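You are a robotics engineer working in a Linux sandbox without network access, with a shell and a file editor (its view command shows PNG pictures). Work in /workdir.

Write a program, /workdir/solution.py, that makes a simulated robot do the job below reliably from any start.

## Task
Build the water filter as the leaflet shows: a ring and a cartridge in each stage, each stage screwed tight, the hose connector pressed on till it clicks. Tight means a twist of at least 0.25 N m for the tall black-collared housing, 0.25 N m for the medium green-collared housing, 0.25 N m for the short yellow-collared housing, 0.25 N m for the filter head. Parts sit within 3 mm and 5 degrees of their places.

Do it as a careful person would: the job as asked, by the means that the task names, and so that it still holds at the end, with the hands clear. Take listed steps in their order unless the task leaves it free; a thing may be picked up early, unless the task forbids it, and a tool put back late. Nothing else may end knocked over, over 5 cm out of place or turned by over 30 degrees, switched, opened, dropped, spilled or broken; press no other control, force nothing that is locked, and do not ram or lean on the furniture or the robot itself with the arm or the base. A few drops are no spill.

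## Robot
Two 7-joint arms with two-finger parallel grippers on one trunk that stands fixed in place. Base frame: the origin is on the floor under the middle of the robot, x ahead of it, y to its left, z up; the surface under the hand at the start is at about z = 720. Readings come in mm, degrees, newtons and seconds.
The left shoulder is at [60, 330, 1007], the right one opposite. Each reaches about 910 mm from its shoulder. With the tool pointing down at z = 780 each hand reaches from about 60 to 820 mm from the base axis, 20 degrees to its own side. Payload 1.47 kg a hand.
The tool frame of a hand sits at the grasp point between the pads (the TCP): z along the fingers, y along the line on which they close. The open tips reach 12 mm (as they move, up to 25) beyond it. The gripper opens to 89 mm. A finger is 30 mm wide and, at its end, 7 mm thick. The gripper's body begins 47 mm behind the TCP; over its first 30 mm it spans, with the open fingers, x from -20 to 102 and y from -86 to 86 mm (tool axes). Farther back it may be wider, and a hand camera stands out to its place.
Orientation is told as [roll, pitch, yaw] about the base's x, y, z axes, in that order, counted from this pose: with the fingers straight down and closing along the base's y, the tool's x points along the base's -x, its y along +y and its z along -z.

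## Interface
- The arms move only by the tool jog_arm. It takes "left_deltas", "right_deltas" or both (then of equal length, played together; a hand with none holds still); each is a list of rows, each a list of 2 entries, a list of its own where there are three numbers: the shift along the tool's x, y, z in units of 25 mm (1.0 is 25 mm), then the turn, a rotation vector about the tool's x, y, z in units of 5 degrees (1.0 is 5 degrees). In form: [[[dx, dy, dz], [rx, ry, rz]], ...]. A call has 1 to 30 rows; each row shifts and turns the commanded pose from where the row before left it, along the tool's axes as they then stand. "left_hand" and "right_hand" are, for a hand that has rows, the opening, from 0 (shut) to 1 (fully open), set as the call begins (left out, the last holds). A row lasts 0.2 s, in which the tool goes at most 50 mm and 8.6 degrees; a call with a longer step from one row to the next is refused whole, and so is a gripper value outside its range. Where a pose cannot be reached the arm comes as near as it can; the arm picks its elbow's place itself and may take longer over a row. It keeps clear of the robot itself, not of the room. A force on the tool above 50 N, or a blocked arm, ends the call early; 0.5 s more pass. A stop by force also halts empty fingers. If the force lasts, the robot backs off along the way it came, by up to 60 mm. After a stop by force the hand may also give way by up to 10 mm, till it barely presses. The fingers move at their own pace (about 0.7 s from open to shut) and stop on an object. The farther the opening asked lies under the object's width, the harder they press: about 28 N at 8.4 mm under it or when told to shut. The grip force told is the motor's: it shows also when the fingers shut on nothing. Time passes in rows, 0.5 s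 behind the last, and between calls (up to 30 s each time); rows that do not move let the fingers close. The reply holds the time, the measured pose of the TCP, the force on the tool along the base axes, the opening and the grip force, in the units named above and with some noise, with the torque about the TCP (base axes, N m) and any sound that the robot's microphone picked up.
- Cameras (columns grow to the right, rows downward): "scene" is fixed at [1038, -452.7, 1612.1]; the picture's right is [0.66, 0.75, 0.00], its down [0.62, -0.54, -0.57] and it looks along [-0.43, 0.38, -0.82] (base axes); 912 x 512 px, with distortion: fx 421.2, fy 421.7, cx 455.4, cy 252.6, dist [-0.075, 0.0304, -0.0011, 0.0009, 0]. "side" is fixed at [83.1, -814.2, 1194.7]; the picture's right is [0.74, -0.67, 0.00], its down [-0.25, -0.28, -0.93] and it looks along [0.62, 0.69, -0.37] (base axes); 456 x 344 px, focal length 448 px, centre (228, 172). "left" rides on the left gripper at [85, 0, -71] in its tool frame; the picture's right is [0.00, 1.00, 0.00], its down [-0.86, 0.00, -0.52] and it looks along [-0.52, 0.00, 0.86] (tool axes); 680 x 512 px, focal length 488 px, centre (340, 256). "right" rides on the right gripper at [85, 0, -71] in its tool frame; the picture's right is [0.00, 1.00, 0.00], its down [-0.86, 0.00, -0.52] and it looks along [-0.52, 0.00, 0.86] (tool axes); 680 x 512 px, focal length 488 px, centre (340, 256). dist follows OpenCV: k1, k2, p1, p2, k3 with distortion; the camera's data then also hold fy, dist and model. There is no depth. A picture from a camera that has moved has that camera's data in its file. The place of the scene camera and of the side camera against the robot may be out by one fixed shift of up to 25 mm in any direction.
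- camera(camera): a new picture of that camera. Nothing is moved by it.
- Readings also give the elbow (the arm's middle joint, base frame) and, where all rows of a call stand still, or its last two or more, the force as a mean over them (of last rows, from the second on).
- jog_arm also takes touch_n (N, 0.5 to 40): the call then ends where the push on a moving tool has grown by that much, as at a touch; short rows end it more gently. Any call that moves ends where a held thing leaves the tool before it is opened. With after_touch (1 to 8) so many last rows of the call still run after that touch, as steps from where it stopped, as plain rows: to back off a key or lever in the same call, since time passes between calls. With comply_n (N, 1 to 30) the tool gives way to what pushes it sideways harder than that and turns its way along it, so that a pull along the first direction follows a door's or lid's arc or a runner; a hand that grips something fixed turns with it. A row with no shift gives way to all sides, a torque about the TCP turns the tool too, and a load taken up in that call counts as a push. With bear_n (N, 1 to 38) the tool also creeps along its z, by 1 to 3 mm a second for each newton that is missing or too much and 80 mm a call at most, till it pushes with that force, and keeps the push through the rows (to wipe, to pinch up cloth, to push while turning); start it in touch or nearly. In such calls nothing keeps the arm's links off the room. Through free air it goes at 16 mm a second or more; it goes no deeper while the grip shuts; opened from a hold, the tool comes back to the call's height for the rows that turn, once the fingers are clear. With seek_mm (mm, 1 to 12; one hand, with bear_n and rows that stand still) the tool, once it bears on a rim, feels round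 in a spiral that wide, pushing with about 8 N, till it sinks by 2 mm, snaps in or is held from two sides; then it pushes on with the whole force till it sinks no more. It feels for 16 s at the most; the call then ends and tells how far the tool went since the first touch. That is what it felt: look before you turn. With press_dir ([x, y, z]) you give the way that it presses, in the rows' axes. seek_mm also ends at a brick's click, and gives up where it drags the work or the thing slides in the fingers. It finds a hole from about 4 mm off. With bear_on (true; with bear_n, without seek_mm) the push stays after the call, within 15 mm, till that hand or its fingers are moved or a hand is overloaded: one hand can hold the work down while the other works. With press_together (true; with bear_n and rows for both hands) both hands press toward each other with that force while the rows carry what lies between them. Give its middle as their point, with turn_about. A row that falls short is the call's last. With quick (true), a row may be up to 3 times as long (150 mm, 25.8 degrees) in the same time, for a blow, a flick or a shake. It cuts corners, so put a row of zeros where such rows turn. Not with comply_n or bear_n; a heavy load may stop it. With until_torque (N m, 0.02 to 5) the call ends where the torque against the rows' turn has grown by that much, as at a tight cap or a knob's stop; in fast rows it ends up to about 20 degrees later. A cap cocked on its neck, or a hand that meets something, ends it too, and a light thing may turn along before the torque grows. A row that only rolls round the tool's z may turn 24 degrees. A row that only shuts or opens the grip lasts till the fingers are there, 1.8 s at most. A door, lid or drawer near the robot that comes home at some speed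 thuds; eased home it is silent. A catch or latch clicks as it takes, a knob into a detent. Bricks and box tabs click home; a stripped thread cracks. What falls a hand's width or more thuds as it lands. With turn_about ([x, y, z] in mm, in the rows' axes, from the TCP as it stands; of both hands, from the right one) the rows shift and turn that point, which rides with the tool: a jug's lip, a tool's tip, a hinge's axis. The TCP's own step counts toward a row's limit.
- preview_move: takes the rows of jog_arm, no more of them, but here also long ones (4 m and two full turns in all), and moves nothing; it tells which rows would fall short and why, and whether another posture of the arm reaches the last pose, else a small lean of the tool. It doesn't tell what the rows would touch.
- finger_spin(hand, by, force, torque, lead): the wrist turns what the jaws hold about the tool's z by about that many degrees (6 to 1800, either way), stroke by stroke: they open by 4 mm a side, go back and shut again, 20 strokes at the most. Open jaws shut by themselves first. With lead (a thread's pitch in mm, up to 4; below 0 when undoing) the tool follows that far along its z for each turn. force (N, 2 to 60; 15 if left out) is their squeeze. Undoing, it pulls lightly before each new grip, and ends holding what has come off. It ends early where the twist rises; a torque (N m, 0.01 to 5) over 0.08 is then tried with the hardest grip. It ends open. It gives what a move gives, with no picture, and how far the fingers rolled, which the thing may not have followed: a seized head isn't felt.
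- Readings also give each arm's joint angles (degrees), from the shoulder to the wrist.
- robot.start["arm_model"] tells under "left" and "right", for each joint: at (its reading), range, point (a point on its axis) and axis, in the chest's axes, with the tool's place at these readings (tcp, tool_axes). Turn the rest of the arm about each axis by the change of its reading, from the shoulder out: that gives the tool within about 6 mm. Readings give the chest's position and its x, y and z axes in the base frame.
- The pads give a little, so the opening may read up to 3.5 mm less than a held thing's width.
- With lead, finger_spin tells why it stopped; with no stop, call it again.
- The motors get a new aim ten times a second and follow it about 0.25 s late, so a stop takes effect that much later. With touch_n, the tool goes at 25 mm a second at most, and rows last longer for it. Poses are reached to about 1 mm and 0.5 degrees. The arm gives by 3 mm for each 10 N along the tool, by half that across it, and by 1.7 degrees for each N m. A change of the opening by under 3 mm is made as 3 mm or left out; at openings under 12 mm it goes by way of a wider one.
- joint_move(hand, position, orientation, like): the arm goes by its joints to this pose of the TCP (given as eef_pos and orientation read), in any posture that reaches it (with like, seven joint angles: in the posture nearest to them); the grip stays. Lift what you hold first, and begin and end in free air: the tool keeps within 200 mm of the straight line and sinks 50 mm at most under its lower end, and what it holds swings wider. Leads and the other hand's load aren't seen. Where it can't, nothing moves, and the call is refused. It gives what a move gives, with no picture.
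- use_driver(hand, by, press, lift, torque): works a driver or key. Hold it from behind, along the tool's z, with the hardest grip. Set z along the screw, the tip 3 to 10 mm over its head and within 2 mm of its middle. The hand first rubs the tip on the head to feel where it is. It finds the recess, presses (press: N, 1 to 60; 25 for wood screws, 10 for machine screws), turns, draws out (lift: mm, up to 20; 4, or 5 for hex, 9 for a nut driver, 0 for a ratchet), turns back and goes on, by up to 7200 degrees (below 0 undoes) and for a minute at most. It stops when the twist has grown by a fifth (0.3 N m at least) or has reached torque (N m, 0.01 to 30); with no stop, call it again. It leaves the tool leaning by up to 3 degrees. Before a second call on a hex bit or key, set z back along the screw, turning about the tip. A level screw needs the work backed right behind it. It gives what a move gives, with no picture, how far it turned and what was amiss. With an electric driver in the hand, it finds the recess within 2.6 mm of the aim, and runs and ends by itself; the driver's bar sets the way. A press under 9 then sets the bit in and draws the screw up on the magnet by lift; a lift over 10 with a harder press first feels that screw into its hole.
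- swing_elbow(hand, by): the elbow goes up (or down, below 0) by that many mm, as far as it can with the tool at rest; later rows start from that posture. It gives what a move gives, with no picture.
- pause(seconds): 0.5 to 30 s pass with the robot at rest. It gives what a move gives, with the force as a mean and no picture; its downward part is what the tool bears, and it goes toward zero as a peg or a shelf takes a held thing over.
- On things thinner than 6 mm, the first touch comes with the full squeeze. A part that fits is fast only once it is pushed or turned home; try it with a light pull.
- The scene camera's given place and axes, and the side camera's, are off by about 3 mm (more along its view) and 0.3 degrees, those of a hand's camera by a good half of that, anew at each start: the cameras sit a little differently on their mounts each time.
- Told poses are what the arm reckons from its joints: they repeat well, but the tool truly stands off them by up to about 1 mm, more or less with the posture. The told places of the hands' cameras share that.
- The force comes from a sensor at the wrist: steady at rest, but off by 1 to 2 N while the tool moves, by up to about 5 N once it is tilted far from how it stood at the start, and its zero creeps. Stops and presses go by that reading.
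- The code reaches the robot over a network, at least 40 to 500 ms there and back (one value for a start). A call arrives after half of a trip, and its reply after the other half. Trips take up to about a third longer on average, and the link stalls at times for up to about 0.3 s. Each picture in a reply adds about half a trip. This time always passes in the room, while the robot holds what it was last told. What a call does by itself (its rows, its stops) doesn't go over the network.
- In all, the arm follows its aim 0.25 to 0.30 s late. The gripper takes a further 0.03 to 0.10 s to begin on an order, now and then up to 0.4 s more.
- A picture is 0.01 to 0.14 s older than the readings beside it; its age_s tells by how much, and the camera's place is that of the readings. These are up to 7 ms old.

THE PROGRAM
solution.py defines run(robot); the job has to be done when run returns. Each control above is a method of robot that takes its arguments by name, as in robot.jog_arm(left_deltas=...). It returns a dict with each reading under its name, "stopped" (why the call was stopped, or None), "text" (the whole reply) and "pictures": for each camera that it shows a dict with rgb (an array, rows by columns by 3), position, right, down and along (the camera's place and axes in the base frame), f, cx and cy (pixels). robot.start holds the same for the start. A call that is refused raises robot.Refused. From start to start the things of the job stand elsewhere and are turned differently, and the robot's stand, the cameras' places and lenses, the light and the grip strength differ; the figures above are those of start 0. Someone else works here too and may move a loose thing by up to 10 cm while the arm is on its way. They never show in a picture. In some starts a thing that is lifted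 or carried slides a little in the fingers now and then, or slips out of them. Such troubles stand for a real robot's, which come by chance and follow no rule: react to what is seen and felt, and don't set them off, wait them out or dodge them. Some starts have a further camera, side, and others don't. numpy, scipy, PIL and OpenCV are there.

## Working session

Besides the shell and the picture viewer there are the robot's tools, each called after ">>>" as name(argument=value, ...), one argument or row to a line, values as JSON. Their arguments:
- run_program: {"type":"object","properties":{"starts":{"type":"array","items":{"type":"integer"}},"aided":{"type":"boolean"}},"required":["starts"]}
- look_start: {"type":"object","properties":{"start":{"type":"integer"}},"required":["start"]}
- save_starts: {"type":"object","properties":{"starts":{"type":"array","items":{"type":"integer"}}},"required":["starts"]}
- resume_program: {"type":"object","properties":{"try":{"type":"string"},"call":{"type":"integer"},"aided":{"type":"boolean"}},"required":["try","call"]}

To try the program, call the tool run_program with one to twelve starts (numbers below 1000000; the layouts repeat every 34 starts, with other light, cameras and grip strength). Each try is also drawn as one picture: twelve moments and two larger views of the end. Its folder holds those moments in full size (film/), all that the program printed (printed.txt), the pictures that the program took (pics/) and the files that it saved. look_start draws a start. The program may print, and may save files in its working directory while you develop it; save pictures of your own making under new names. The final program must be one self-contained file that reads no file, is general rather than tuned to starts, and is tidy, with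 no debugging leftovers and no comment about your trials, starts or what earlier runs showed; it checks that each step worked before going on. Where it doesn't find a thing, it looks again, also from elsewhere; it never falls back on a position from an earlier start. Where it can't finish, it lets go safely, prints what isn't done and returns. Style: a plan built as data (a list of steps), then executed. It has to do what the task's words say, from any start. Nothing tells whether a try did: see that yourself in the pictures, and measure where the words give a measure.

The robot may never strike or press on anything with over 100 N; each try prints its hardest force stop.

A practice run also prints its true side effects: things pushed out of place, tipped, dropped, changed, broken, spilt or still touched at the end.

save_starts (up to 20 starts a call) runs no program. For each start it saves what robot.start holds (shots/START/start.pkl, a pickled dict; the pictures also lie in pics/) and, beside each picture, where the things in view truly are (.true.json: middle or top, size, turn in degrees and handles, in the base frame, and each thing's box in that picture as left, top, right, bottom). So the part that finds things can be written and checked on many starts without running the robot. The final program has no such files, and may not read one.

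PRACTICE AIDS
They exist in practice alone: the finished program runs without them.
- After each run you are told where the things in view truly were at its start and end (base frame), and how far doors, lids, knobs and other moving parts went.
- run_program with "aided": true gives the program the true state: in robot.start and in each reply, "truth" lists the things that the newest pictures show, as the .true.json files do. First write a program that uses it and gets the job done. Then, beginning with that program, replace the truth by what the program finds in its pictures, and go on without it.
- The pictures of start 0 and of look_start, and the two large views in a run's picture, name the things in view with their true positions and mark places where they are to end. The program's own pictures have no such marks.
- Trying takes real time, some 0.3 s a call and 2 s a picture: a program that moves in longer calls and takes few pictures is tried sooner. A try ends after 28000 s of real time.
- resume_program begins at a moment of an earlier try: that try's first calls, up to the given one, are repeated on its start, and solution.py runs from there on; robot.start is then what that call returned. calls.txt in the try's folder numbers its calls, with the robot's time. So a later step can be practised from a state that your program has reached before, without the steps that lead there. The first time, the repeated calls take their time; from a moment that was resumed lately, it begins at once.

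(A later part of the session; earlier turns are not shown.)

```bash
cd /workdir; wc -l dev/*.py; cat dev/a_base.py dev/b_parts.py
```

```text
   75 dev/a_base.py
  202 dev/b_parts.py
  324 dev/c_vision.py
  235 dev/d_arm.py
   12 dev/dbg.py
   18 dev/e1.py
   41 dev/e2.py
   45 dev/e3.py
   44 dev/e4.py
   23 dev/e5.py
   36 dev/e6.py
   35 dev/e7.py
  275 dev/e_room.py
  283 dev/f_hands.py
  294 dev/g_plan.py
   42 dev/lib0.py
   17 dev/x1.py
   47 dev/z_dbg.py
 2048 total
"""Builds the water filter of the leaflet with two arms and their hand cameras.

Lengths are in mm, angles in degrees, forces in N and torques in N m.
"""
from dataclasses import dataclass, field, replace
from functools import cached_property, lru_cache
from itertools import islice, product

import cv2
import numpy as np
from scipy.ndimage import maximum_filter
from scipy.optimize import linear_sum_assignment
from scipy.spatial.transform import Rotation

# ---------------------------------------------------------------- geometry

UP = np.array([0.0, 0.0, 1.0])
FINGERS_DOWN = np.diag([-1.0, 1.0, -1.0])
TABLE = 720.0


class Trouble(Exception):
    """A step did not work out."""


def unit(v):
    v = np.asarray(v, float)
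    return v / np.maximum(np.linalg.norm(v, axis=-1, keepdims=True), 1e-9)


def length(v):
    return float(np.linalg.norm(v))


def turn(axis, degrees):
    return Rotation.from_rotvec(unit(axis) * degrees, degrees=True).as_matrix()


def rotvec(matrix):
    return Rotation.from_matrix(matrix).as_rotvec(degrees=True)


def angle(a, b):
    return float(np.degrees(np.arccos(np.clip(unit(a) @ unit(b), -1, 1))))


def across(axis):
    """Two unit vectors at right angles to the axis and to each other."""
    u = unit(np.cross([0.0, 1.0, 0.0] if abs(axis[2]) > 0.7 else UP, axis))
    return u, np.cross(axis, u)


def swing(a, b):
    """The shortest rotation that takes direction a to direction b."""
    axis = np.cross(a, b)
    return turn(axis if length(axis) > 1e-6 else across(a)[0], angle(a, b))


def heading(degrees):
    return np.array([np.cos(np.radians(degrees)), np.sin(np.radians(degrees)), 0.0])


def bearing(v):
    return float(np.degrees(np.arctan2(v[1], v[0])))


def at_height(point, z):
    return np.array([point[0], point[1], z], float)


def downward(yaw):
    """Tool axes with the fingers straight down; the camera looks toward heading(yaw)."""
    return turn(UP, yaw) @ FINGERS_DOWN


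# ------------------------------------------------------------------- parts


@dataclass(frozen=True, eq=False)
class Shape:
    """A solid of revolution.

    tubes: (bottom, top, bore radius, radius, colour) of each section.
    edges: (radius, height) of each circular edge.
    hold: the height of the finger tips and their opening when it is held from above.
    """

    name: str
    tubes: tuple
    edges: tuple = ()
    hold: tuple = ()

    @cached_property
    def sizes(self):
        return np.array([tube[:4] for tube in self.tubes], float)

    @property
    def height(self):
        return self.sizes[:, 1].max()

    @property
    def radius(self):
        return self.sizes[:, 3].max()

    @property
    def colour(self):
        """The colour that tells it from its surroundings."""
        return next((tube[4] for tube in self.tubes if tube[4] != "white"), "white")

    @cached_property
    def rims(self):
        """Points on the circular edges."""
        return np.vstack([circle(r, z, int(9 * np.sqrt(r))) for r, z in self.edges])

    @cached_property
    def skin(self):
        """Points on the faces, with the normal and the colour at each."""
        points, normals, colours = [], [], []
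        for bottom, top, bore, radius, colour in self.tubes:
            spots = [(radius, z, 0) for z in np.arange(bottom + 3, top - 2, 8)]
            if radius - bore > 3.5:
                spots += [((bore + radius) / 2, bottom, -1), ((bore + radius) / 2, top, 1)]
            for r, z, facing in spots:
                points.append(circle(r, z, 14))
                normals.append(circle(1 - abs(facing), facing, 14))
                colours += [colour] * 14
        return np.vstack(points), np.vstack(normals), np.array(colours)

    @cached_property
    def hull(self):
        """Points all over its outside."""
        return np.vstack([circle(radius, z, 24) for bottom, top, _, radius in self.sizes
                          for z in np.linspace(bottom, top, 2 + int((top - bottom) / 12))])

    def outline(self, eye):
        """Points on the edges and the silhouette as seen from the eye, with their directions."""
        points, directions = [self.rims], [unit(np.cross(UP, self.rims))]
        distance = np.hypot(*eye[:2])
        for bottom, top, _, radius, _ in self.tubes:
            heights = np.arange(bottom + 2, top - 1, 3)
            for side in (-1, 1) if distance > radius else ():
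                toward = bearing(eye) + side * np.degrees(np.arccos(radius / distance))
                points.append(radius * heading(toward) + np.outer(heights, UP))
                directions.append(np.outer(np.ones_like(heights), UP))
        return np.vstack(points), np.vstack(directions)

    def hides(self, points, eye):
        """Which of the points this solid hides from the eye."""
        solid = self.sizes + [0.6, -0.6, 0.6, -0.6]
        rays = eye - points + 1e-6
        ends = (solid[:, :2] - points[:, 2, None, None]) / rays[:, 2, None, None]
        enter, leave = np.clip(ends.min(2), 0, 1), np.clip(ends.max(2), 0, 1)
        a, b, c = ((u[:, :2] * v[:, :2]).sum(1)[:, None]
                   for u, v in ((rays, rays), (rays, points), (points, points)))
        squares = [(a * t + 2 * b) * t + c for t in (np.clip(-b / a, enter, leave), enter, leave)]
        return ((leave > enter) & (squares[0] < solid[:, 3] ** 2)
                & (np.maximum(*squares[1:]) > solid[:, 2] ** 2)).any(1)

    def topped(self, other, height):
        """This solid with another one set on its axis."""
        tubes = tuple((low + height, high + height, *rest) for low, high, *rest in other.tubes)
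        edges = tuple((r, z + height) for r, z in other.edges)
        return replace(self, tubes=self.tubes + tubes, edges=self.edges + edges)


@dataclass(frozen=True, eq=False)
class Part:
    """A shape at a place: the middle of its bottom and the direction to its top."""

    shape: Shape
    base: np.ndarray
    axis: np.ndarray = field(default_factory=UP.copy)
    score: float = 0.0

    @cached_property
    def frame(self):
        return np.column_stack([*across(self.axis), self.axis])

    def at(self, height):
        return self.base + height * self.axis

    @property
    def centre(self):
        return self.at(self.shape.height / 2)

    @property
    def top(self):
        return self.at(self.shape.height)

    @property
    def tilt(self):
        return angle(self.axis, UP)

    @property
    def lowest(self):
        return self.outside(self.shape.hull)[:, 2].min() if self.tilt > 5 else self.base[2]

    def inside(self, points):
        return (points - self.base) @ self.frame

    def outside(self, points):
        return points @ self.frame.T + self.base

    def gap(self, points):
        """How far the nearest of the points is from this part; below zero inside it."""
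        local, sizes = self.inside(points), self.shape.sizes
        out = np.hypot(local[:, :1], local[:, 1:2]) - sizes[:, 3]
        off = np.maximum(sizes[:, 0] - local[:, 2:], local[:, 2:] - sizes[:, 1])
        return np.where((out > 0) & (off > 0), np.hypot(out, off), np.maximum(out, off)).min()

    def moved(self, pos, rot):
        """This part, given in a frame with that pose, in the outer frame."""
        return replace(self, base=pos + rot @ self.base, axis=rot @ self.axis)

    def seen_from(self, pos, rot):
        return self.moved(-rot.T @ pos, rot.T)


def resting(shape, axis, floor):
    """A part over the origin with its lowest point at the floor's height."""
    part = Part(shape, -axis * shape.height / 2, axis)
    return replace(part, base=part.base + UP * (floor - part.lowest))


def circle(radius, height, count):
    angles = np.linspace(0, 2 * np.pi, count, endpoint=False)
    return np.column_stack([radius * np.cos(angles), radius * np.sin(angles), np.full(count, height)])


def neck(top):
    """The tubes and edges of a threaded neck with its socket."""
    return (((top - 13, top - 8, 4.8, 21.2, "white"), (top - 8, top, 16.6, 21.2, "white")),
            ((17.4, top + 0.1), (20.2, top + 0.1), (21.2, top - 2), (16.6, top - 1.1),
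             (16.6, top - 8), (4.8, top - 8), (21.2, top - 13), (27.5, top - 13)))


def housing(name, height, colour):
    tubes, edges = neck(height)
    return Shape(name, ((0, 14, 21.3, 27, colour), (14, height - 16.6, 24, 26.8, "clear"),
                        (height - 16.6, height - 13, 4.8, 27.5, "white"), *tubes),
                 ((21.3, 0), (27, 0), (26.7, 14), (27.5, height - 16.6), *edges),
                 (height - 11.8, 42.4))


def cartridge(name, height, colour):
    return Shape(name, ((0, 4, 4.8, 16, "white"), (4, height - 4, 4.8, 15.7, colour),
                        (height - 4, height, 4.8, 16, "white")),
                 tuple((r, z) for r, inset in ((4.8, 0), (15.9, 0.9), (15.9, 4))
                       for z in (inset, height - inset)),
                 (height - 10.5, 32.0))


FOOT = Shape("foot", ((13, 14, 36, 64, "plate"), (14, 18, 0, 34, "white"),
                      (24, 52, 0, 27.5, "white"), *neck(65)[0]),
             ((34, 14), (34, 18), (27.5, 24), *neck(65)[1]), (53.2, 42.4))
TALL = housing("tall housing", 67, "black")
MEDIUM = housing("medium housing", 59, "green")
SHORT = housing("short housing", 51, "yellow")
CARBON = cartridge("carbon cartridge", 48, "black")
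ZEOLITE = cartridge("zeolite cartridge", 40, "moss")
FELT = cartridge("felt cartridge", 32, "ochre")
MESH = cartridge("mesh cartridge", 20, "steel")
RING = Shape("ring", ((0, 4, 22, 27.3, "red"),),
             ((22, 1.2), (27.3, 1.2), (22, 3), (27.3, 3)), (0.0, 10.8))
HEAD = Shape("head", ((0, 14, 21.3, 27, "blue"), (14, 24, 0, 26.6, "blue"), (28, 46, 4.3, 8, "blue")),
             ((21.3, 0), (27, 0), (26.6, 24), (8, 29), (8, 44.4), (4.3, 46)), (14.8, 53.2))
CONNECTOR = Shape("connector", ((0, 20, 8, 13.7, "orange"), (20, 33, 0, 12.5, "grey"),
                                (33, 46, 4.5, 7, "grey")),
                  ((8, 0), (13.8, 0), (13.5, 20.2), (12.5, 32), (7, 34), (7, 46), (4.5, 46)),
                  (35.0, 14.0))
# How far below the top of a neck lie its shoulder, its socket's floor, and a collar put on or screwed home.
SHOULDER, SOCKET, THREAD_START, THREAD_END = 13.0, 8.0, 4.0, 10.0
PITCH = 2.0
CARTRIDGES = (CARBON, ZEOLITE, FELT, MESH)
KIT = (FOOT, TALL, MEDIUM, SHORT, HEAD, CONNECTOR, *CARTRIDGES, *[RING] * 4)
```

```bash
cd /workdir; cat dev/c_vision.py
```

```text
# ------------------------------------------------------------------ vision

CAMERA_MOUNT = np.array([85.0, 0.0, -71.0])
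# Ranges of hue, saturation and brightness, the last as a share of the picture's bright level.
COLOURS = {
    "white": ((-60, 300), (0.0, 0.3), (0.33, 9.0)),
    "plate": ((-60, 300), (0.0, 0.2), (0.33, 9.0)),
    "black": ((-60, 300), (0.0, 1.0), (0.0, 0.27)),
    "grey": ((-60, 300), (0.0, 0.33), (0.15, 0.8)),
    "steel": ((-60, 300), (0.0, 0.45), (0.22, 0.7)),
    "moss": ((48, 170), (0.05, 0.45), (0.15, 0.55)),
    "ochre": ((30, 58), (0.42, 1.0), (0.15, 0.8)),
    "yellow": ((35, 85), (0.55, 1.0), (0.15, 9.0)),
    "green": ((105, 170), (0.2, 1.0), (0.15, 0.8)),
    "blue": ((195, 245), (0.45, 1.0), (0.1, 9.0)),
    "orange": ((10, 32), (0.66, 1.0), (0.2, 9.0)),
    "red": ((-15, 11), (0.5, 1.0), (0.2, 9.0)),
}
FREE, UPRIGHT, LEVEL = np.ones(5), np.array([1.0, 1, 1, 0, 0]), np.array([1.0, 1, 0, 0, 0])
UNSHIFTED = np.zeros((1, 3))


def blur(image, sigma):
    return cv2.GaussianBlur(image, (0, 0), sigma)


def sample(image, pixels):
    return cv2.remap(image, np.asarray(pixels, np.float32), None, cv2.INTER_LINEAR)


def doubled(normals):
    """Unit vectors at twice the angle, which are the same for opposite normals."""
    x, y = normals.T
    return np.stack([x * x - y * y, 2 * x * y], -1)


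def thinned(items, count):
    return items[::int(np.ceil(len(items) / count))]


def finger_boxes(opening):
    """Boxes round the two fingers in the tool frame, each as its lowest and highest corner."""
    tip, inner = tip_reach(opening), opening / 2
    return [np.sort([[-width, side * inner, -50], [width, side * (inner + thickness), tip - back]], 0)
            for side in (-1, 1) for width, thickness, back in ((15, 8, 0), (16, 14, 20))]


class Picture:
    """A picture of a hand camera, with the hand's pose at that moment."""

    def __init__(self, data, pos, rot, opening, error):
        self.data, self.pos, self.rot, self.opening = data, pos, rot, opening
        self.middle = np.array([data["cx"], data["cy"]]) - 0.5
        self.masks = {}
        self.mount(error)

    def mount(self, error):
        """Places the camera, given how far it is shifted and turned on the hand."""
        self.eye = self.pos + self.rot @ (CAMERA_MOUNT + error[:3])
        axes = np.array([self.data[name] for name in ("right", "down", "along")])
        self.axes = axes @ turn(self.rot @ error[3:], length(error[3:])).T

    @cached_property
    def edges(self):
        """How much of an edge each pixel is, whatever its contrast, as a doubled normal."""
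        image = blur(np.sqrt(self.data["rgb"] + np.float32(6)), 0.8)
        gx, gy = cv2.Sobel(image, -1, 1, 0) / 8, cv2.Sobel(image, -1, 0, 1) / 8
        xx, yy, xy = (gx * gx).sum(2), (gy * gy).sum(2), (gx * gy).sum(2)
        size = np.sqrt(xx + yy) + 1e-4
        strength = 2 * np.tanh(size / (blur(size, 3) + 0.12) / 2)
        return np.dstack([xx - yy, 2 * xy]) * (strength / size ** 2)[..., None]

    @cached_property
    def soft_edges(self):
        return blur(self.edges, 1.6)

    @cached_property
    def hsv(self):
        image = blur(self.data["rgb"].astype(np.float32), 0.8)
        hsv = cv2.cvtColor(image / np.percentile(image[::8, ::8].max(2), 90), cv2.COLOR_RGB2HSV)
        hsv[..., 0] = (hsv[..., 0] + 60) % 360 - 60
        return hsv

    def mask(self, colour, margin=0):
        """Where the picture has that colour, or has it within so many pixels."""
        if (colour, margin) not in self.masks:
            low, high = np.transpose(COLOURS[colour])
            mask = cv2.inRange(self.hsv, low, high) // 255
            self.masks[colour, margin] = cv2.dilate(mask, np.ones((2 * margin + 1,) * 2))
        return self.masks[colour, margin]

    def project(self, points):
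        rays = (points - self.eye) @ self.axes.T
        return self.middle + self.data["f"] * rays[..., :2] / np.maximum(rays[..., 2:], 1)

    def read(self, image, points, shifts):
        """The image's values at the points, for each shift of them."""
        rays = (np.float32(self.axes @ (points - self.eye).T)[:, None]
                + np.float32(self.axes @ shifts.T)[..., None])
        columns, rows = rays[:2] * (self.data["f"] / rays[2]) + np.float32(self.middle)[:, None, None]
        return cv2.remap(image, columns, rows, cv2.INTER_NEAREST)

    def frames(self, points, margin=0.985):
        return (np.abs(self.project(points) / self.middle - 1) < margin).all(-1)

    def visible(self, part, local, others):
        """Which of a part's own points are in the frame with nothing known in front of them."""
        points = part.outside(local)
        shown = self.frames(points) & ~part.shape.hides(local, part.inside(self.eye))
        for other in others:
            shown &= ~other.shape.hides(other.inside(points), other.inside(self.eye))
        start, eye = (points - self.pos) @ self.rot, (self.eye - self.pos) @ self.rot
        for box in finger_boxes(self.opening):
            ends = (box[:, None] - start) / (eye - start + 1e-6)
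            shown &= np.maximum(ends.min(0).max(1), 0) > ends.max(0).min(1)
        return shown

    def outline(self, part, others=()):
        """Evenly spread visible edge points of a part, and the edges' normals in the picture."""
        local, directions = part.shape.outline(part.inside(self.eye))
        shown = self.visible(part, local, others)
        points, directions = part.outside(local[shown]), directions[shown] @ part.frame.T
        pixels = self.project(points)
        along = self.project(points + directions) - pixels
        kept = np.sort(np.unique(pixels // 3 @ [1, 1000], return_index=True)[1])
        return points[kept], unit(along[kept])[:, ::-1] * [1, -1]


class EdgeFit:
    """A part's edges in some pictures, and how well they fit as the part is nudged.

    A nudge is a shift along x, y and z, and a lean about the part's two cross axes.
    """

    STEP = 0.5

    def __init__(self, part, pictures, reach, others):
        self.part, self.pivot = part, part.at(0.7 * part.shape.height)
        self.lean = 2 / np.hypot(part.shape.height, part.shape.radius)
        self.scale = max(p.data["f"] / length(part.centre - p.eye) for p in pictures)
        count = int((1.5 * reach * self.scale + 3) / self.STEP)
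        self.offsets = np.arange(-count, count + 1) * self.STEP
        slopes, profiles = [np.zeros((0, 5))], [np.zeros((0, len(self.offsets)), np.float32)]
        for picture in pictures:
            points, normals = picture.outline(part, others)
            if len(points) < 10:
                continue
            pixels = picture.project(points)
            leans = [np.cross(axis, points - self.pivot) * self.lean for axis in part.frame.T[:2]]
            slopes.append(np.column_stack([((picture.project(points + move) - pixels) * normals).sum(1)
                                           for move in (*np.eye(3), *leans)]))
            edges = sample(picture.edges, pixels[:, None] + self.offsets[:, None] * normals[:, None])
            profiles.append(np.float32((edges * doubled(normals)[:, None]).sum(2)))
        self.slopes, self.profiles = np.vstack(slopes), np.vstack(profiles)

    def strengths(self, nudges, sigma=0.01):
        profiles = cv2.GaussianBlur(self.profiles, (0, 1), sigma / self.STEP)
        places = (nudges @ self.slopes.T - self.offsets[0]) / self.STEP + 0.5
        places = np.clip(places.astype(int), 0, len(self.offsets) - 1)
        return profiles[np.arange(len(profiles)), places].sum(1) / (len(profiles) + 40)

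    def climb(self, nudge, freedom):
        """The nearest best nudge: each point is drawn to the edge beside it."""
        pulls, slopes = np.maximum(self.profiles, 0) ** 3, self.slopes * freedom
        for _ in range(6):
            gaps = self.offsets - (self.slopes @ nudge)[:, None]
            weights = pulls * np.exp(-0.5 * (gaps / 1.3) ** 2)
            stiffness = (slopes.T * weights.sum(1)) @ slopes + 2 * np.eye(5)
            nudge = nudge + 1.5 * np.linalg.solve(stiffness, slopes.T @ (weights * gaps).sum(1))
        return nudge

    def best(self, freedom, reach):
        nudge, random = np.zeros(5), np.random.default_rng(0)
        while reach > 0.4:
            trials = nudge + np.vstack([np.zeros(5), random.normal(size=(400, 5)) * freedom * reach / 2])
            nudge = trials[self.strengths(trials, 0.2 * reach * self.scale).argmax()]
            reach /= 2
        nudge = self.climb(nudge, freedom)
        lean = np.degrees(self.part.frame[:, :2] @ nudge[3:] * self.lean)
        rot = turn(lean, length(lean))
        return Part(self.part.shape, self.pivot + nudge[:3] + rot @ (self.part.base - self.pivot),
                    rot @ self.part.axis, float(self.strengths(nudge[None])[0]))


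def colour_match(part, pictures, shifts=UNSHIFTED, others=()):
    """For each shift of the part, how well its colours agree with the pictures: 0.2 to 1."""
    points, normals, colours = part.shape.skin
    hits = {colour: [np.tile([0, 1], (len(shifts), 1))] for colour in COLOURS.keys() & set(colours)}
    for picture in pictures:
        facing = (unit(part.inside(picture.eye) - points) * normals).sum(1) > 0.3
        shown = facing & picture.visible(part, points, others)
        for colour in hits.keys() & set(colours[shown]):
            chosen = part.outside(thinned(points[shown & (colours == colour)], 20))
            hits[colour].append(picture.read(picture.mask(colour), chosen, shifts))
    shares = np.array([np.hstack(hit).mean(1) for hit in hits.values()])
    return 0.2 + 0.4 * (shares.min(0) + shares.mean(0))


def edge_match(part, pictures, shifts):
    """For each shift of the part, roughly how well its edges agree with the pictures."""
    total, count = np.zeros(len(shifts)), 40
    for picture in pictures:
        points, normals = picture.outline(part)
        if len(points) > 20:
            chosen = thinned(np.arange(len(points)), 90)
            edges = picture.read(picture.soft_edges, points[chosen], shifts).reshape(len(shifts), -1)
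            total += edges @ np.float32(doubled(normals[chosen]).ravel()) * len(points) / len(chosen)
            count += len(points)
    return total / count


def align(part, pictures, freedom=FREE, reach=4.0, others=()):
    """The part, moved by up to about reach till its edges lie on those in the pictures."""
    for span in (reach, reach / 2, 0.4):
        edges = EdgeFit(part, pictures, span, others)
        if not len(edges.slopes):
            return replace(part, score=0.0)
        part = edges.best(freedom, span)
    return part


def fit(part, pictures, freedom=FREE, reach=4.0, others=()):
    """The aligned part, scored by its colours as well."""
    part = align(part, pictures, freedom, reach, others)
    return replace(part, score=part.score * float(colour_match(part, pictures, others=others)[0]))


def sweep(stances, pictures, area, count):
    """The likeliest places in an area for a part that rests in one of the stances."""
    step, tile, shape = 3.0, 24, stances[0].shape
    grid = np.stack(np.meshgrid(*(np.arange(*ends, step) for ends in area), [0], indexing="ij"), -1)[:, :, 0]
    scores = np.zeros((len(stances), *grid.shape[:2]))
    for i, j in product(range(0, grid.shape[0], tile), range(0, grid.shape[1], tile)):
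        window = np.s_[i:i + tile, j:j + tile]
        middle = grid[window].mean((0, 1))
        shifts, centre = (grid[window] - middle).reshape(-1, 3), middle + stances[0].centre
        views = [p for p in pictures if p.frames(centre, 1.1)]
        if not any(p.read(p.mask(shape.colour, 24), centre[None], shifts).any() for p in views):
            continue
        for stance, score in zip(stances, scores):
            part = replace(stance, base=stance.base + middle)
            match = edge_match(part, views, shifts) * colour_match(part, views, shifts)
            score[window] = match.reshape(score[window].shape)
    best = scores.max(0)
    peaks = np.argwhere((best == maximum_filter(best, 5)) & (best > 0.08))
    for i, j in peaks[np.argsort(-best[tuple(peaks.T)])[:count]]:
        stance = stances[scores[:, i, j].argmax()]
        yield replace(stance, base=stance.base + grid[i, j], score=best[i, j])


def stances(shape, lying):
    """The ways in which a shape may rest: on an end, or on its side."""
    if shape is FOOT:
        return [] if lying else [resting(shape, UP, TABLE)]
    if shape is RING:
        return [] if lying else [resting(shape, UP, TABLE + rise) for rise in (3, 10, 17)]
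    if not lying:
        return [resting(shape, UP, TABLE + 5)]
    if shape in CARTRIDGES:
        return [resting(shape, heading(yaw), TABLE + 5) for yaw in range(0, 180, 18)]
    return [resting(shape, axis, TABLE + 5) for axis in (-UP, *map(heading, range(0, 360, 18)))]


def fit_leaning(part, pictures, reach=4.0, others=()):
    """The best fit of a part that may lean well away from its guessed direction."""
    guesses = [turn(heading(yaw), 22) @ part.axis for yaw in range(0, 360, 60)]
    guesses = [part] + [Part(part.shape, part.top - axis * part.shape.height, axis) for axis in guesses]
    return max((fit(guess, pictures, FREE, reach, others) for guess in guesses), key=lambda p: p.score)


def assign(shapes, guesses):
    """The best choice among the guesses of one part for each shape, each at its own place."""
    places = []
    for part in sorted(guesses, key=lambda part: -part.score):
        place = next((place for place in places if length(part.centre - place[0].centre) < 24), None)
        if place is None:
            places.append([part])
        else:
            place.append(part)
    options = [[next((part for part in place if part.shape is shape), None) for place in places]
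               for shape in shapes]
    scores = [[part.score if part else 0 for part in row] for row in options]
    return [options[i][j] for i, j in zip(*linear_sum_assignment(scores, maximize=True)) if options[i][j]]


def identify(shapes, pictures, area, taken=()):
    """The parts of the given shapes that the pictures show in an area, away from those taken."""
    guesses, found = [], []
    for lying in (False, True):
        sure = [part.shape for part in found if part.score > 0.5]
        for shape in dict.fromkeys(shapes):
            if sure.count(shape) < shapes.count(shape) and stances(shape, lying):
                fits = [fit(guess, pictures, FREE, 6.0) for guess in
                        sweep(stances(shape, lying), pictures, area, 6 + 2 * shapes.count(shape))]
                fits.sort(key=lambda part: -part.score)
                guesses += fits + [fit_leaning(part, pictures) for part in fits[:2] if part.tilt > 5]
        found = assign(shapes, [part for part in guesses
                                if part.score > 0.22 and -14 < part.lowest - TABLE < 28
                                and all(other.gap(part.centre[None]) > 6 for other in taken)])
    return found


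def mount_error(foot, pictures):
    """How a camera sits on its hand, from pictures of the standing foot taken from many sides."""
    error, spread = np.zeros(6), np.array([1.8] * 3 + [0.3] * 3 + [50] * 2)
    for reach in (5.0, 1.5):
        rows, misses = [np.diag(1 / spread)], [-np.r_[error, 0, 0] / spread]
        for picture in pictures:
            seen = align(align(foot, [picture], LEVEL, reach), [picture], UPRIGHT, 1.0)
            ray = seen.top - picture.eye
            weight = (np.eye(3) - 0.85 * np.outer(unit(ray), unit(ray))) / 0.15 * (seen.score > 0.35)
            turns = np.cross(picture.rot.T, ray).T * np.radians(1)
            rows.append(weight @ np.hstack([picture.rot, turns, -np.eye(3)[:, :2]]))
            misses.append(weight @ (foot.top - seen.top))
        rows, misses = np.vstack(rows), np.concatenate(misses)
        change = np.linalg.lstsq(rows, misses, rcond=None)[0]
        error, foot = error + change[:6], replace(foot, base=foot.base + [*change[6:], 0])
        for picture in pictures:
            picture.mount(error)
    if np.abs(rows @ change - misses).max() > 6 or sum(row.any() for row in rows[8::3]) < 4:
        raise Trouble("the pictures of the foot do not agree")
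    return error
```

```bash
cd /workdir; cat dev/d_arm.py dev/e_room.py
```

```text
# -------------------------------------------------------------------- arms

FULL_OPENING = 89.0
STILL = [[0.0, 0.0, 0.0], [0.0, 0.0, 0.0]]
GIVE = np.array([0.18, 0.18, 0.42])


def tip_reach(opening):
    """How far the finger tips stand beyond the TCP at this opening."""
    return float(np.sqrt(55.0 ** 2 - ((opening - 18.0) / 2) ** 2) - 30.0)


class Link:
    """The robot, with its latest readings."""

    def __init__(self, robot):
        self.robot = robot
        self.readings = robot.start

    def call(self, control, **arguments):
        try:
            self.readings = getattr(self.robot, control)(**arguments)
        except self.robot.Refused as refusal:
            raise Trouble(f"{control} was refused: {refusal}") from refusal
        return self.readings


class Chain:
    """Kinematics of one arm, for choosing poses that it can reach."""

    def __init__(self, start, side):
        model = start["arm_model"][side]
        origin, axes = np.array(start["chest position"]), np.array(start["chest axes"])
        self.zero = np.array(model["at"], float)
        self.low, self.high = np.array(model["range"], float).T
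        self.points = np.array(model["point"]) @ axes + origin
        self.axes = unit(np.array(model["axis"]) @ axes)
        self.tcp = np.array(model["tcp"]) @ axes + origin
        self.tool = (np.array(model["tool_axes"]) @ axes).T
        self.shoulder = self.points[0]

    def forward(self, joints):
        """The tool's place and axes, and their change per radian of each joint."""
        steps = Rotation.from_rotvec(self.axes * (joints - self.zero)[:, None], degrees=True)
        rot, shift, points, axes = np.eye(3), np.zeros(3), [], []
        for step, point, axis in zip(steps.as_matrix(), self.points, self.axes):
            points.append(rot @ point + shift)
            axes.append(rot @ axis)
            rot = rot @ step
            shift = points[-1] - rot @ point
        tcp = rot @ self.tcp + shift
        return tcp, rot @ self.tool, np.hstack([np.cross(axes, tcp - points) / 300, axes]).T

    def follow(self, joints, pos, rot):
        """Joint angles near the given ones for a pose, the last one unwrapped; or None."""
        joints = np.array(joints, float)
        low, high = self.low[:6] + [5, 5, 5, 30, 5, 5], self.high[:6] - 5
        for _ in range(40):
            tcp, tool, jacobian = self.forward(joints)
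            error = np.r_[(pos - tcp) / 300, np.radians(rotvec(rot @ tool.T))]
            if length(error) < 0.003:
                return joints
            step = np.degrees(jacobian.T @ np.linalg.solve(
                jacobian @ jacobian.T + 1e-3 * np.eye(6), error))
            joints += step * min(1.0, 20 / np.abs(step).max())
            joints[:6] = np.clip(joints[:6], low, high)
        return None

    def posture(self, pos, rot):
        """Joint angles for a pose with the elbow up and room at the wrist; or None."""
        wrist = pos - 247 * rot[:, 2] - self.shoulder
        if length(wrist) > 760:
            return None
        joints = np.array([bearing(wrist) * np.sign(self.axes[0, 2]), 20, 0, 100, 0, 60, 0], float)
        tool = self.forward(joints)[1]
        joints = self.follow(joints, pos, swing(tool[:, 2], rot[:, 2]) @ tool)
        if joints is None:
            return None
        joints[6] += self.roll_sign * rotvec(self.forward(joints)[1].T @ rot)[2]
        joints[6] = (joints[6] + 180) % 360 - 180
        return joints if abs(joints[6]) < self.high[6] - 8 else None

    @property
    def roll_sign(self):
        return np.sign(self.axes[6] @ self.tool[:, 2])


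class Arm:
    """One arm: its readings and its moves."""

    def __init__(self, link, side):
        self.link, self.side = link, side
        self.sign = 1 if side == "left" else -1
        self.chain = Chain(link.robot.start, side)
        self.camera_error = np.zeros(6)
        self.aim = self.pos, self.rot

    def read(self, name):
        return np.array(self.link.readings[f"{self.side}_{name}"], float)

    @property
    def pos(self):
        return self.read("eef_pos")

    @property
    def rot(self):
        told = Rotation.from_euler("xyz", self.read("orientation"), degrees=True)
        return told.as_matrix() @ FINGERS_DOWN

    @property
    def opening(self):
        return float(self.read("width"))

    @property
    def force(self):
        return self.read("contact_force")

    @property
    def twist(self):
        """The torque against a clockwise turn, seen from above."""
        return float(self.read("ft_torque")[2])

    def outward(self, point):
        """The bearing of a point from the shoulder."""
        return bearing(point - self.chain.shoulder)

    def facing(self, point, offset=-60.0):
        """Fingers-down axes at a point, with the camera turned by offset from straight outward."""
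        return downward(self.outward(point) + offset)

    def jog(self, rows, opening=None, **options):
        if opening is not None:
            options[f"{self.side}_hand"] = float(np.clip(opening / FULL_OPENING, 0, 1))
        reply = self.link.call("jog_arm", **{f"{self.side}_deltas": rows}, **options)
        if reply["stopped"] or "bear_n" in options or "out of reach" in reply["text"]:
            self.aim = self.pos, self.rot
            return reply
        pos, rot = self.aim
        for shift, twist in np.array(rows):
            pos, rot = pos + 25 * rot @ shift, rot @ turn(twist, 5 * length(twist))
        self.aim = pos, rot
        return reply

    def grip(self, opening):
        self.jog([STILL] * 3, opening)

    def line(self, pos, rot, step, spin):
        """Poses along a straight line, rolling the way round that the wrist has room for."""
        pos0, rot0 = self.aim
        lean = rotvec(swing(rot0[:, 2], rot[:, 2]))
        roll = rotvec((turn(lean, length(lean)) @ rot0).T @ rot)[2]

        def poses(count):
            return [(pos0 + (pos - pos0) * t, turn(lean, length(lean) * t) @ rot0 @ turn(UP, roll * t))
                    for t in np.linspace(0, 1, count + 1)[1:]]

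        if abs(roll) + length(lean) > 10:
            joints = self.read("joint angles")
            for pose in poses(6):
                reached = self.chain.follow(joints, *pose)
                joints = joints if reached is None else reached
            if abs(joints[6]) > 178:
                roll -= 360 * np.sign(joints[6]) * self.chain.roll_sign
        turning = np.hypot(roll, length(lean))
        return poses(int(np.ceil(max(length(pos - pos0) / step, turning / spin, 1))))

    def can_follow(self, poses):
        """Whether the joints have room for a path from the present posture."""
        joints = self.read("joint angles")
        for pose in poses:
            joints = self.chain.follow(joints, *pose)
            if joints is None or abs(joints[6]) > 175:
                return False
        return True

    def follow(self, poses, opening=None, touch=None):
        """Takes the commanded pose through the poses. Returns whether a touch ended that."""
        rows = [[(r0.T @ (p1 - p0) / 25).tolist(), (rotvec(r0.T @ r1) / 5).tolist()]
                for (p0, r0), (p1, r1) in zip([self.aim] + poses, poses)] + [STILL] * 2
        options = {"touch_n": touch} if touch else {}
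        for first in range(0, len(rows), 30):
            stopped = self.jog(rows[first:first + 30], opening, **options)["stopped"]
            if stopped and touch:
                self.jog([STILL] * 3)
                return True
            if stopped:
                raise Trouble(f"the {self.side} arm was stopped: {stopped}")
        return False

    def shift(self, pos, rot=None, step=35.0, spin=8.0, **options):
        return self.follow(self.line(pos, self.aim[1] if rot is None else rot, step, spin), **options)

    def reach(self, pos, rot, within=3.0):
        """Corrects what is left of a move, to within so many mm and degrees."""
        for tries_left in (2, 1, 0):
            miss = max(length(self.pos - pos), length(rotvec(self.rot.T @ rot)))
            if miss > within and tries_left:
                self.aim = self.pos, self.rot
                self.shift(pos, rot)
        if miss > max(within, 3.0):
            raise Trouble(f"the {self.side} arm fell short of {np.round(pos)}")

    def move(self, pos, rot, within=3.0, **options):
        """Goes straight through free air to a pose."""
        self.shift(pos, rot, **options)
        self.reach(pos, rot, within)

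    def bear(self, force):
        """Pushes into what the tool touches, or gives way to it, till the force on it reads so."""
        for _ in range(6):
            if length(self.force - force) > 2.0:
                self.shift(self.aim[0] + np.clip((self.force - force) * GIVE, -8, 8), step=3.0)

    def wrist_room(self, way):
        """How far the hand can roll clockwise (way 1) or back (way -1)."""
        return 168 - way * self.chain.roll_sign * self.read("joint angles")[6]

    def roll(self, degrees, step, pitch=0.0, press=0.0, **options):
        """Rolls the hand clockwise along a thread, while it is commanded deeper by press."""
        count = int(np.ceil(abs(degrees) / step))
        rows = [[[0.0, 0.0, pitch * degrees / 360 / count / 25], [0.0, 0.0, degrees / count / 5]]] * count
        into, out = ([[0.0, 0.0, way * press / 25], [0.0, 0.0, 0.0]] for way in (1, -1))
        return self.jog([into] + rows + [out] if press else rows + [STILL] * 2, **options)["stopped"]

    def repose(self, pos, rot):
        """Goes to a pose by the joints, ending with the elbow up."""
        joints = self.chain.posture(pos, rot)
        if joints is None:
            raise Trouble(f"the {self.side} arm cannot reach {np.round(pos)}")
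        told = Rotation.from_matrix(rot @ FINGERS_DOWN).as_euler("xyz", degrees=True)
        self.link.call("joint_move", hand=self.side, position=pos.tolist(),
                       orientation=told.tolist(), like=joints.tolist())
        self.aim = pos, rot


# ------------------------------------------------------- room and planning

FOOT_BULK = Shape("foot", ((0, 14, 0, 96), (14, 48, 0, 64), (48, 52, 0, 27.5), (52, 65, 0, 21.2)))
RAILS = Shape("rails", ((-8, 0, 0, 42),))
RING_OFFSET = 22.2
BOARD_TOP, RIM_TOP = TABLE + 10, TABLE + 17.5
BACKDROP = np.radians(36)


def bulk(part):
    """The part with all that sticks out of it."""
    return replace(part, shape=FOOT_BULK) if part.shape is FOOT else part


def box_points(low, high, spacing):
    counts = np.ceil(np.subtract(high, low) / spacing).astype(int) + 1
    indices = np.indices(counts).reshape(3, -1).T
    indices = indices[((indices == 0) | (indices == counts - 1)).any(1)]
    return low + indices / (counts - 1) * np.subtract(high, low)


@lru_cache
def hand_points(opening):
    """Points on the fingers, and points on the rest of the hand, in the tool frame."""
    span = max(opening / 2 + 42, 62)
    fingers = [box_points(low, high, 8) for low, high in finger_boxes(opening)]
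    rest = [box_points([-20, -span, -110], [20, span, -47], 14),
            box_points([20, -55, -110], [102, 55, -47], 14),
            box_points([-48, -60, -290], [48, 60, -110], 24)]
    for side in (-1, 1):
        corners = [[-18, side * (opening / 2 + 8), -47], [18, side * (opening / 2 + 30), -20]]
        rest.append(box_points(*np.sort(corners, 0), 12))
    return np.vstack(fingers), np.vstack(rest)


@dataclass(frozen=True, eq=False)
class Grasp:
    """A pose of the tool, the width of what it holds there, and how wide it opens for that."""

    pos: np.ndarray
    rot: np.ndarray
    width: float
    opening: float
    from_above: bool = False
    cost: float = 0.0


class Room:
    """What stands on the table, and where that leaves room for the hands.

    The strip in front of the parts is bare. Beside and behind them unknown things may stand.
    """

    def __init__(self, parts):
        self.loose, self.stack = list(parts), []
        self.rails = [Part(RAILS, part.base) for part in parts if part.shape is RING]
        centres = np.array([part.centre for part in parts if part.shape is not CONNECTOR])
        self.front = min(part.centre[0] for part in parts) - 55
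        self.sides = centres[:, 1].min() - 90, centres[:, 1].max() + 90
        self.back = max(self.depth(part) for part in parts)
        self.outposts = [part.centre[:2] for part in parts if part.shape is CONNECTOR]

    @staticmethod
    def depth(part):
        """Where the foot of a board would be that leans back and just touches the part."""
        x, _, z = part.outside(bulk(part).shape.hull).T
        return (x - (z - TABLE) * np.tan(BACKDROP)).max()

    @property
    def skyline(self):
        """The height of the tallest loose part."""
        return max([part.outside(part.shape.hull)[:, 2].max() for part in self.loose] + [RIM_TOP])

    def others(self, part):
        return [other for other in self.loose + self.stack if other is not part]

    def update(self, old, new):
        self.loose = [part for part in self.loose if part is not old] + ([new] if new else [])
        if new:
            self.back = max(self.back, self.depth(new))
        if new and not self.sides[0] + 70 < new.centre[1] < self.sides[1] - 70:
            self.outposts.append(new.centre[:2])

    def gap(self, points, skip=None):
        """How far the points stay from the known things."""
        low, high = points.min(0) - 130, points.max(0) + 130
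        return min([bulk(part).gap(points) for part in self.loose + self.stack + self.rails
                    if part is not skip and (low < part.base).all() and (part.base < high).all()] + [50.0])

    def margin(self, points):
        """How far the points stay from where unknown things may stand."""
        x, y, z = points.T
        aside = np.min([np.maximum(self.sides[0] - y, y - self.sides[1])]
                       + [np.hypot(x - u, y - v) - 90 for u, v in self.outposts], axis=0)
        beyond = np.maximum(x - self.back, aside)
        return np.maximum((z - TABLE) * np.sin(BACKDROP) - beyond * np.cos(BACKDROP), z - TABLE - 220).min()

    def headroom(self, points, top=RIM_TOP):
        """How far the points stay above the table, and above the board and the tray."""
        return (points[:, 2] - np.where(points[:, 0] < self.front, TABLE, top)).min()

    def risk(self, pos, rot, opening, part):
        """A cost for having the open hand round a part in this pose; infinite if it would hit."""
        fingers, rest = (points @ rot.T + pos for points in hand_points(round(opening)))
        floor, height = fingers[:, 2].min() - part.lowest, self.headroom(rest)
        if floor < (-1 if part.shape is RING else 2) or height < 6:
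            return np.inf
        near = 50.0 if part.shape is RING else self.gap(fingers, part)
        wide = min(self.gap(rest, part), bulk(part).gap(rest))
        margin = self.margin(np.vstack([fingers, rest]))
        if near < 1.0 or wide < 4 or margin < -25:
            return np.inf
        lacks = (6 - near, 15 - wide, 15 - height, 2 - margin,
                 -self.headroom(fingers), -self.headroom(fingers, BOARD_TOP))
        return float(np.maximum(lacks, 0) @ (0.3, 0.1, 0.1, 0.25, 0.08, 0.25))

    def spots(self, arm, near):
        """Bare places in front, the nearest to a point first."""
        xs = np.arange(self.front - 45, max(self.front - 130, 360), -35)
        ys = np.arange(self.sides[0] + 90, self.sides[1] - 70, 30)
        spots = [np.array([x, y, TABLE]) for x, y in product(xs, ys)]
        spots = [spot for spot in spots if self.gap(circle(30, 8, 12) + spot) > 25
                 and 330 < length(at_height(arm.chain.shoulder, TABLE) - spot) < 600]
        return sorted(spots, key=lambda spot: length(spot - near))


def strain(arm, pos, rot):
    """A cost for the arm's posture at a pose; infinite if that is out of reach."""
    joints = arm.chain.posture(pos + 12 * heading(arm.outward(pos)), rot)
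    if joints is None or abs(joints[6]) > 160:
        return np.inf
    _, _, _, elbow, forearm, wrist, roll = joints
    return (abs(forearm) / 150 + max(abs(wrist - 70) - 35, 0) / 40 + max(20 - wrist, 0) / 8
            + max(elbow - 145, 0) / 10 + abs(roll + 120 * arm.chain.roll_sign) / 400)


def top_grasps(part):
    """Grasps along the part's axis. A ring is taken by its wall."""
    height, width = part.shape.hold
    axis = part.axis if part.tilt > 8 else UP
    for yaw, side, slack in product(range(0, 360, 10), (1, -1), (16, 9)):
        rot = swing(UP, axis) @ downward(yaw)
        pos = part.at(height) + axis * tip_reach(width)
        if part.shape is RING and slack < 10:
            yield Grasp(pos + side * (RING_OFFSET + 0.6) * rot[:, 1], rot, width, width + slack, True)
        elif part.shape is not RING and side > 0:
            yield Grasp(pos, rot, width, width + slack, True, (16 - slack) / 14)


def side_grasps(part, rot):
    """Grasps with the given tool axes that close across the part, or on its two ends."""
    shape = part.shape
    if abs(rot[:, 1] @ part.axis) > 0.9:
        for x, depth in product((0, -8, 8), (3, 7)):
            pos = part.centre - rot @ [x, 0, tip_reach(shape.height) - depth]
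            yield Grasp(pos, rot, shape.height, shape.height + 11, cost=1.5 - depth / 14)
        return
    heights = np.arange(0.5, shape.height)
    radii = np.array([max((r for low, high, _, r in shape.sizes if low < z < high), default=0) for z in heights])
    for radius in {round(r) for r in radii if 10 < r < 30}:
        zone = heights[np.abs(radii - radius) < 1.1]
        width = 2 * radii[np.abs(radii - radius) < 1.1].max()
        closed = hand_points(round(width + 2))[0]
        for height, x, depth in product(np.percentile(zone, (20, 50, 80)), (0, -9, 9), (3.5, 8)):
            pos = part.at(height) - rot @ [x, 0, tip_reach(width) - depth]
            line = (part.at(zone[:, None]) - pos) @ rot
            touching = zone[(np.abs(line[:, 0]) < 14) & (line[:, 2] < tip_reach(width) - 2)]
            if len(touching) >= 6 and bulk(part).gap(closed @ rot.T + pos) > 0:
                lever = abs(touching.mean() - 0.5 * shape.height) * np.sin(np.radians(part.tilt))
                cost = max(16 - len(touching), 0) / 8 + (8 - depth) / 10 + lever / 30
                yield Grasp(pos, rot, width, width + 12, cost=cost)


def side_axes(part):
    """Tool axes from which the part might be taken other than along its axis."""
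    approaches = [-UP] + [turn(heading(yaw), lean) @ -UP
                          for lean, yaw in product((10, 20, 30, 40, 55), range(0, 360, 15))]
    if 45 < part.tilt < 135:
        approaches += [turn(np.cross(UP, part.axis), -lean) @ -part.axis for lean in (30, 35, 40, 50, 55, 60, 90)]
    for z in approaches:
        if 8 < angle(z, part.axis) < 172:
            pairs = [(unit(np.cross(part.axis, z)), z)]
            if part.shape.height < 52 and abs(z @ part.axis) < 0.1:
                pairs.append((part.axis, unit(z - (z @ part.axis) * part.axis)))
            for (y, along), sign in product(pairs, (1, -1)):
                yield np.column_stack([np.cross(sign * y, along), sign * y, along])


def turned(part, grasp, axis):
    """The held part and the tool's pose when the part rests at the origin with that axis."""
    held, rot = part.seen_from(grasp.pos, grasp.rot), swing(part.axis, axis) @ grasp.rot
    goal = resting(part.shape, axis, TABLE)
    goal = replace(goal, base=at_height(goal.base, TABLE)) if part.shape is FOOT else goal
    return goal, goal.base - rot @ held.base, rot


def landing_risk(part, grasp, axis):
    """A cost for how near the hand comes to the table when it sets the part down with that axis."""
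    _, pos, rot = turned(part, grasp, axis)
    fingers, rest = ((points @ rot[2]).min() + pos[2] - TABLE for points in hand_points(round(grasp.opening)))
    if fingers < 1.5 or rest < 8 or angle(rot[:, 2], -UP) > 62:
        return np.inf
    return max(18 - rest, 0) / 8 + (part.shape in CARTRIDGES and fingers < SOCKET + 2)


def best_top_grasp(room, arm, part):
    options = [replace(grasp, cost=grasp.cost + room.risk(grasp.pos, grasp.rot, grasp.opening, part))
               for grasp in top_grasps(part)]
    best = None
    for grasp in sorted(options, key=lambda grasp: grasp.cost):
        if grasp.cost < (best.cost if best else np.inf):
            cost = (grasp.cost + strain(arm, grasp.pos - 40 * grasp.rot[:, 2], grasp.rot)
                    + length(rotvec(arm.rot.T @ grasp.rot)) / 200)
            if cost < (best.cost if best else np.inf):
                best = replace(grasp, cost=cost)
    return best


def best_side_grasp(room, arm, part, goal_axis):
    """The best grasp after which the part can be set down with goal_axis(tool axes) as its axis."""
    best, limit = None, 12.0
    options = [(angle(rot[:, 2], -UP) / 25 + length(rotvec(arm.rot.T @ rot)) / 300, rot) for rot in side_axes(part)]
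    for cost, rot in sorted(options, key=lambda option: option[0]):
        landing = swing(part.axis, goal_axis(rot)) @ rot[:, 2]
        if cost > limit or angle(landing, -UP) > 62:
            continue
        cost += strain(arm, part.centre - 25 * rot[:, 2], rot)
        for grasp in side_grasps(part, rot) if cost < limit else ():
            total = cost + grasp.cost + landing_risk(part, grasp, goal_axis(rot))
            if total < limit:
                total += room.risk(grasp.pos, rot, grasp.opening, part)
            if total < limit:
                best, limit = replace(grasp, cost=total), total
    return best


def uprighting_cost(room, arm, part):
    """A cost for taking a lying part from its top's side, to stand it up."""
    y = unit(np.cross(UP, part.axis))
    rot = turn(y, 30) @ downward(bearing(-part.axis))
    risk = room.risk(part.centre - 22 * rot[:, 2], rot, 2 * part.shape.radius + 12, part)
    return min(risk + strain(arm, part.centre - 110 * rot[:, 2], rot), 20)


def landings(room, arm, part, grasp, axis, spots):
    """Ways to set the grasped part down, best first: the part there, and the tool's pose."""
    goal, pos, rot = turned(part, grasp, axis)
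    options = []
    for (rank, spot), yaw in product(enumerate(spots), range(-180, 180, 20)):
        spin, shift = turn(UP, yaw), at_height(spot, 0)
        placed, pose = goal.moved(shift, spin), (shift + spin @ pos, spin @ rot)
        cost = rank / 12 + abs(yaw) / 300 + room.risk(*pose, grasp.opening, placed)
        if cost < np.inf:
            cost += strain(arm, *pose) + (uprighting_cost(room, arm, placed) if placed.tilt > 45 else 0)
            options.append((cost, placed, *pose))
    return [option[1:] for option in sorted(options, key=lambda option: option[0]) if option[0] < np.inf]


def choose_grasp(room, arm, part):
    """A grasp of the part, and the axis with which to set it down if that grasp won't do for fitting it; or None."""
    if part.tilt < 40 and (grasp := best_top_grasp(room, arm, part)):
        return grasp, UP
    if part.shape is not RING:
        if part.tilt < 135 and (grasp := best_side_grasp(room, arm, part, lambda rot: UP)):
            if part.tilt < 45 or grasp.cost < 5.5 or part.centre[0] < room.front:
                return grasp, UP

        def level(rot):
            return unit(at_height(part.axis if part.tilt < 135 else -rot[:, 2], 0))

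        if part.tilt > 45 and (grasp := best_side_grasp(room, arm, part, level)):
            return grasp, level(grasp.rot)
    return None
```

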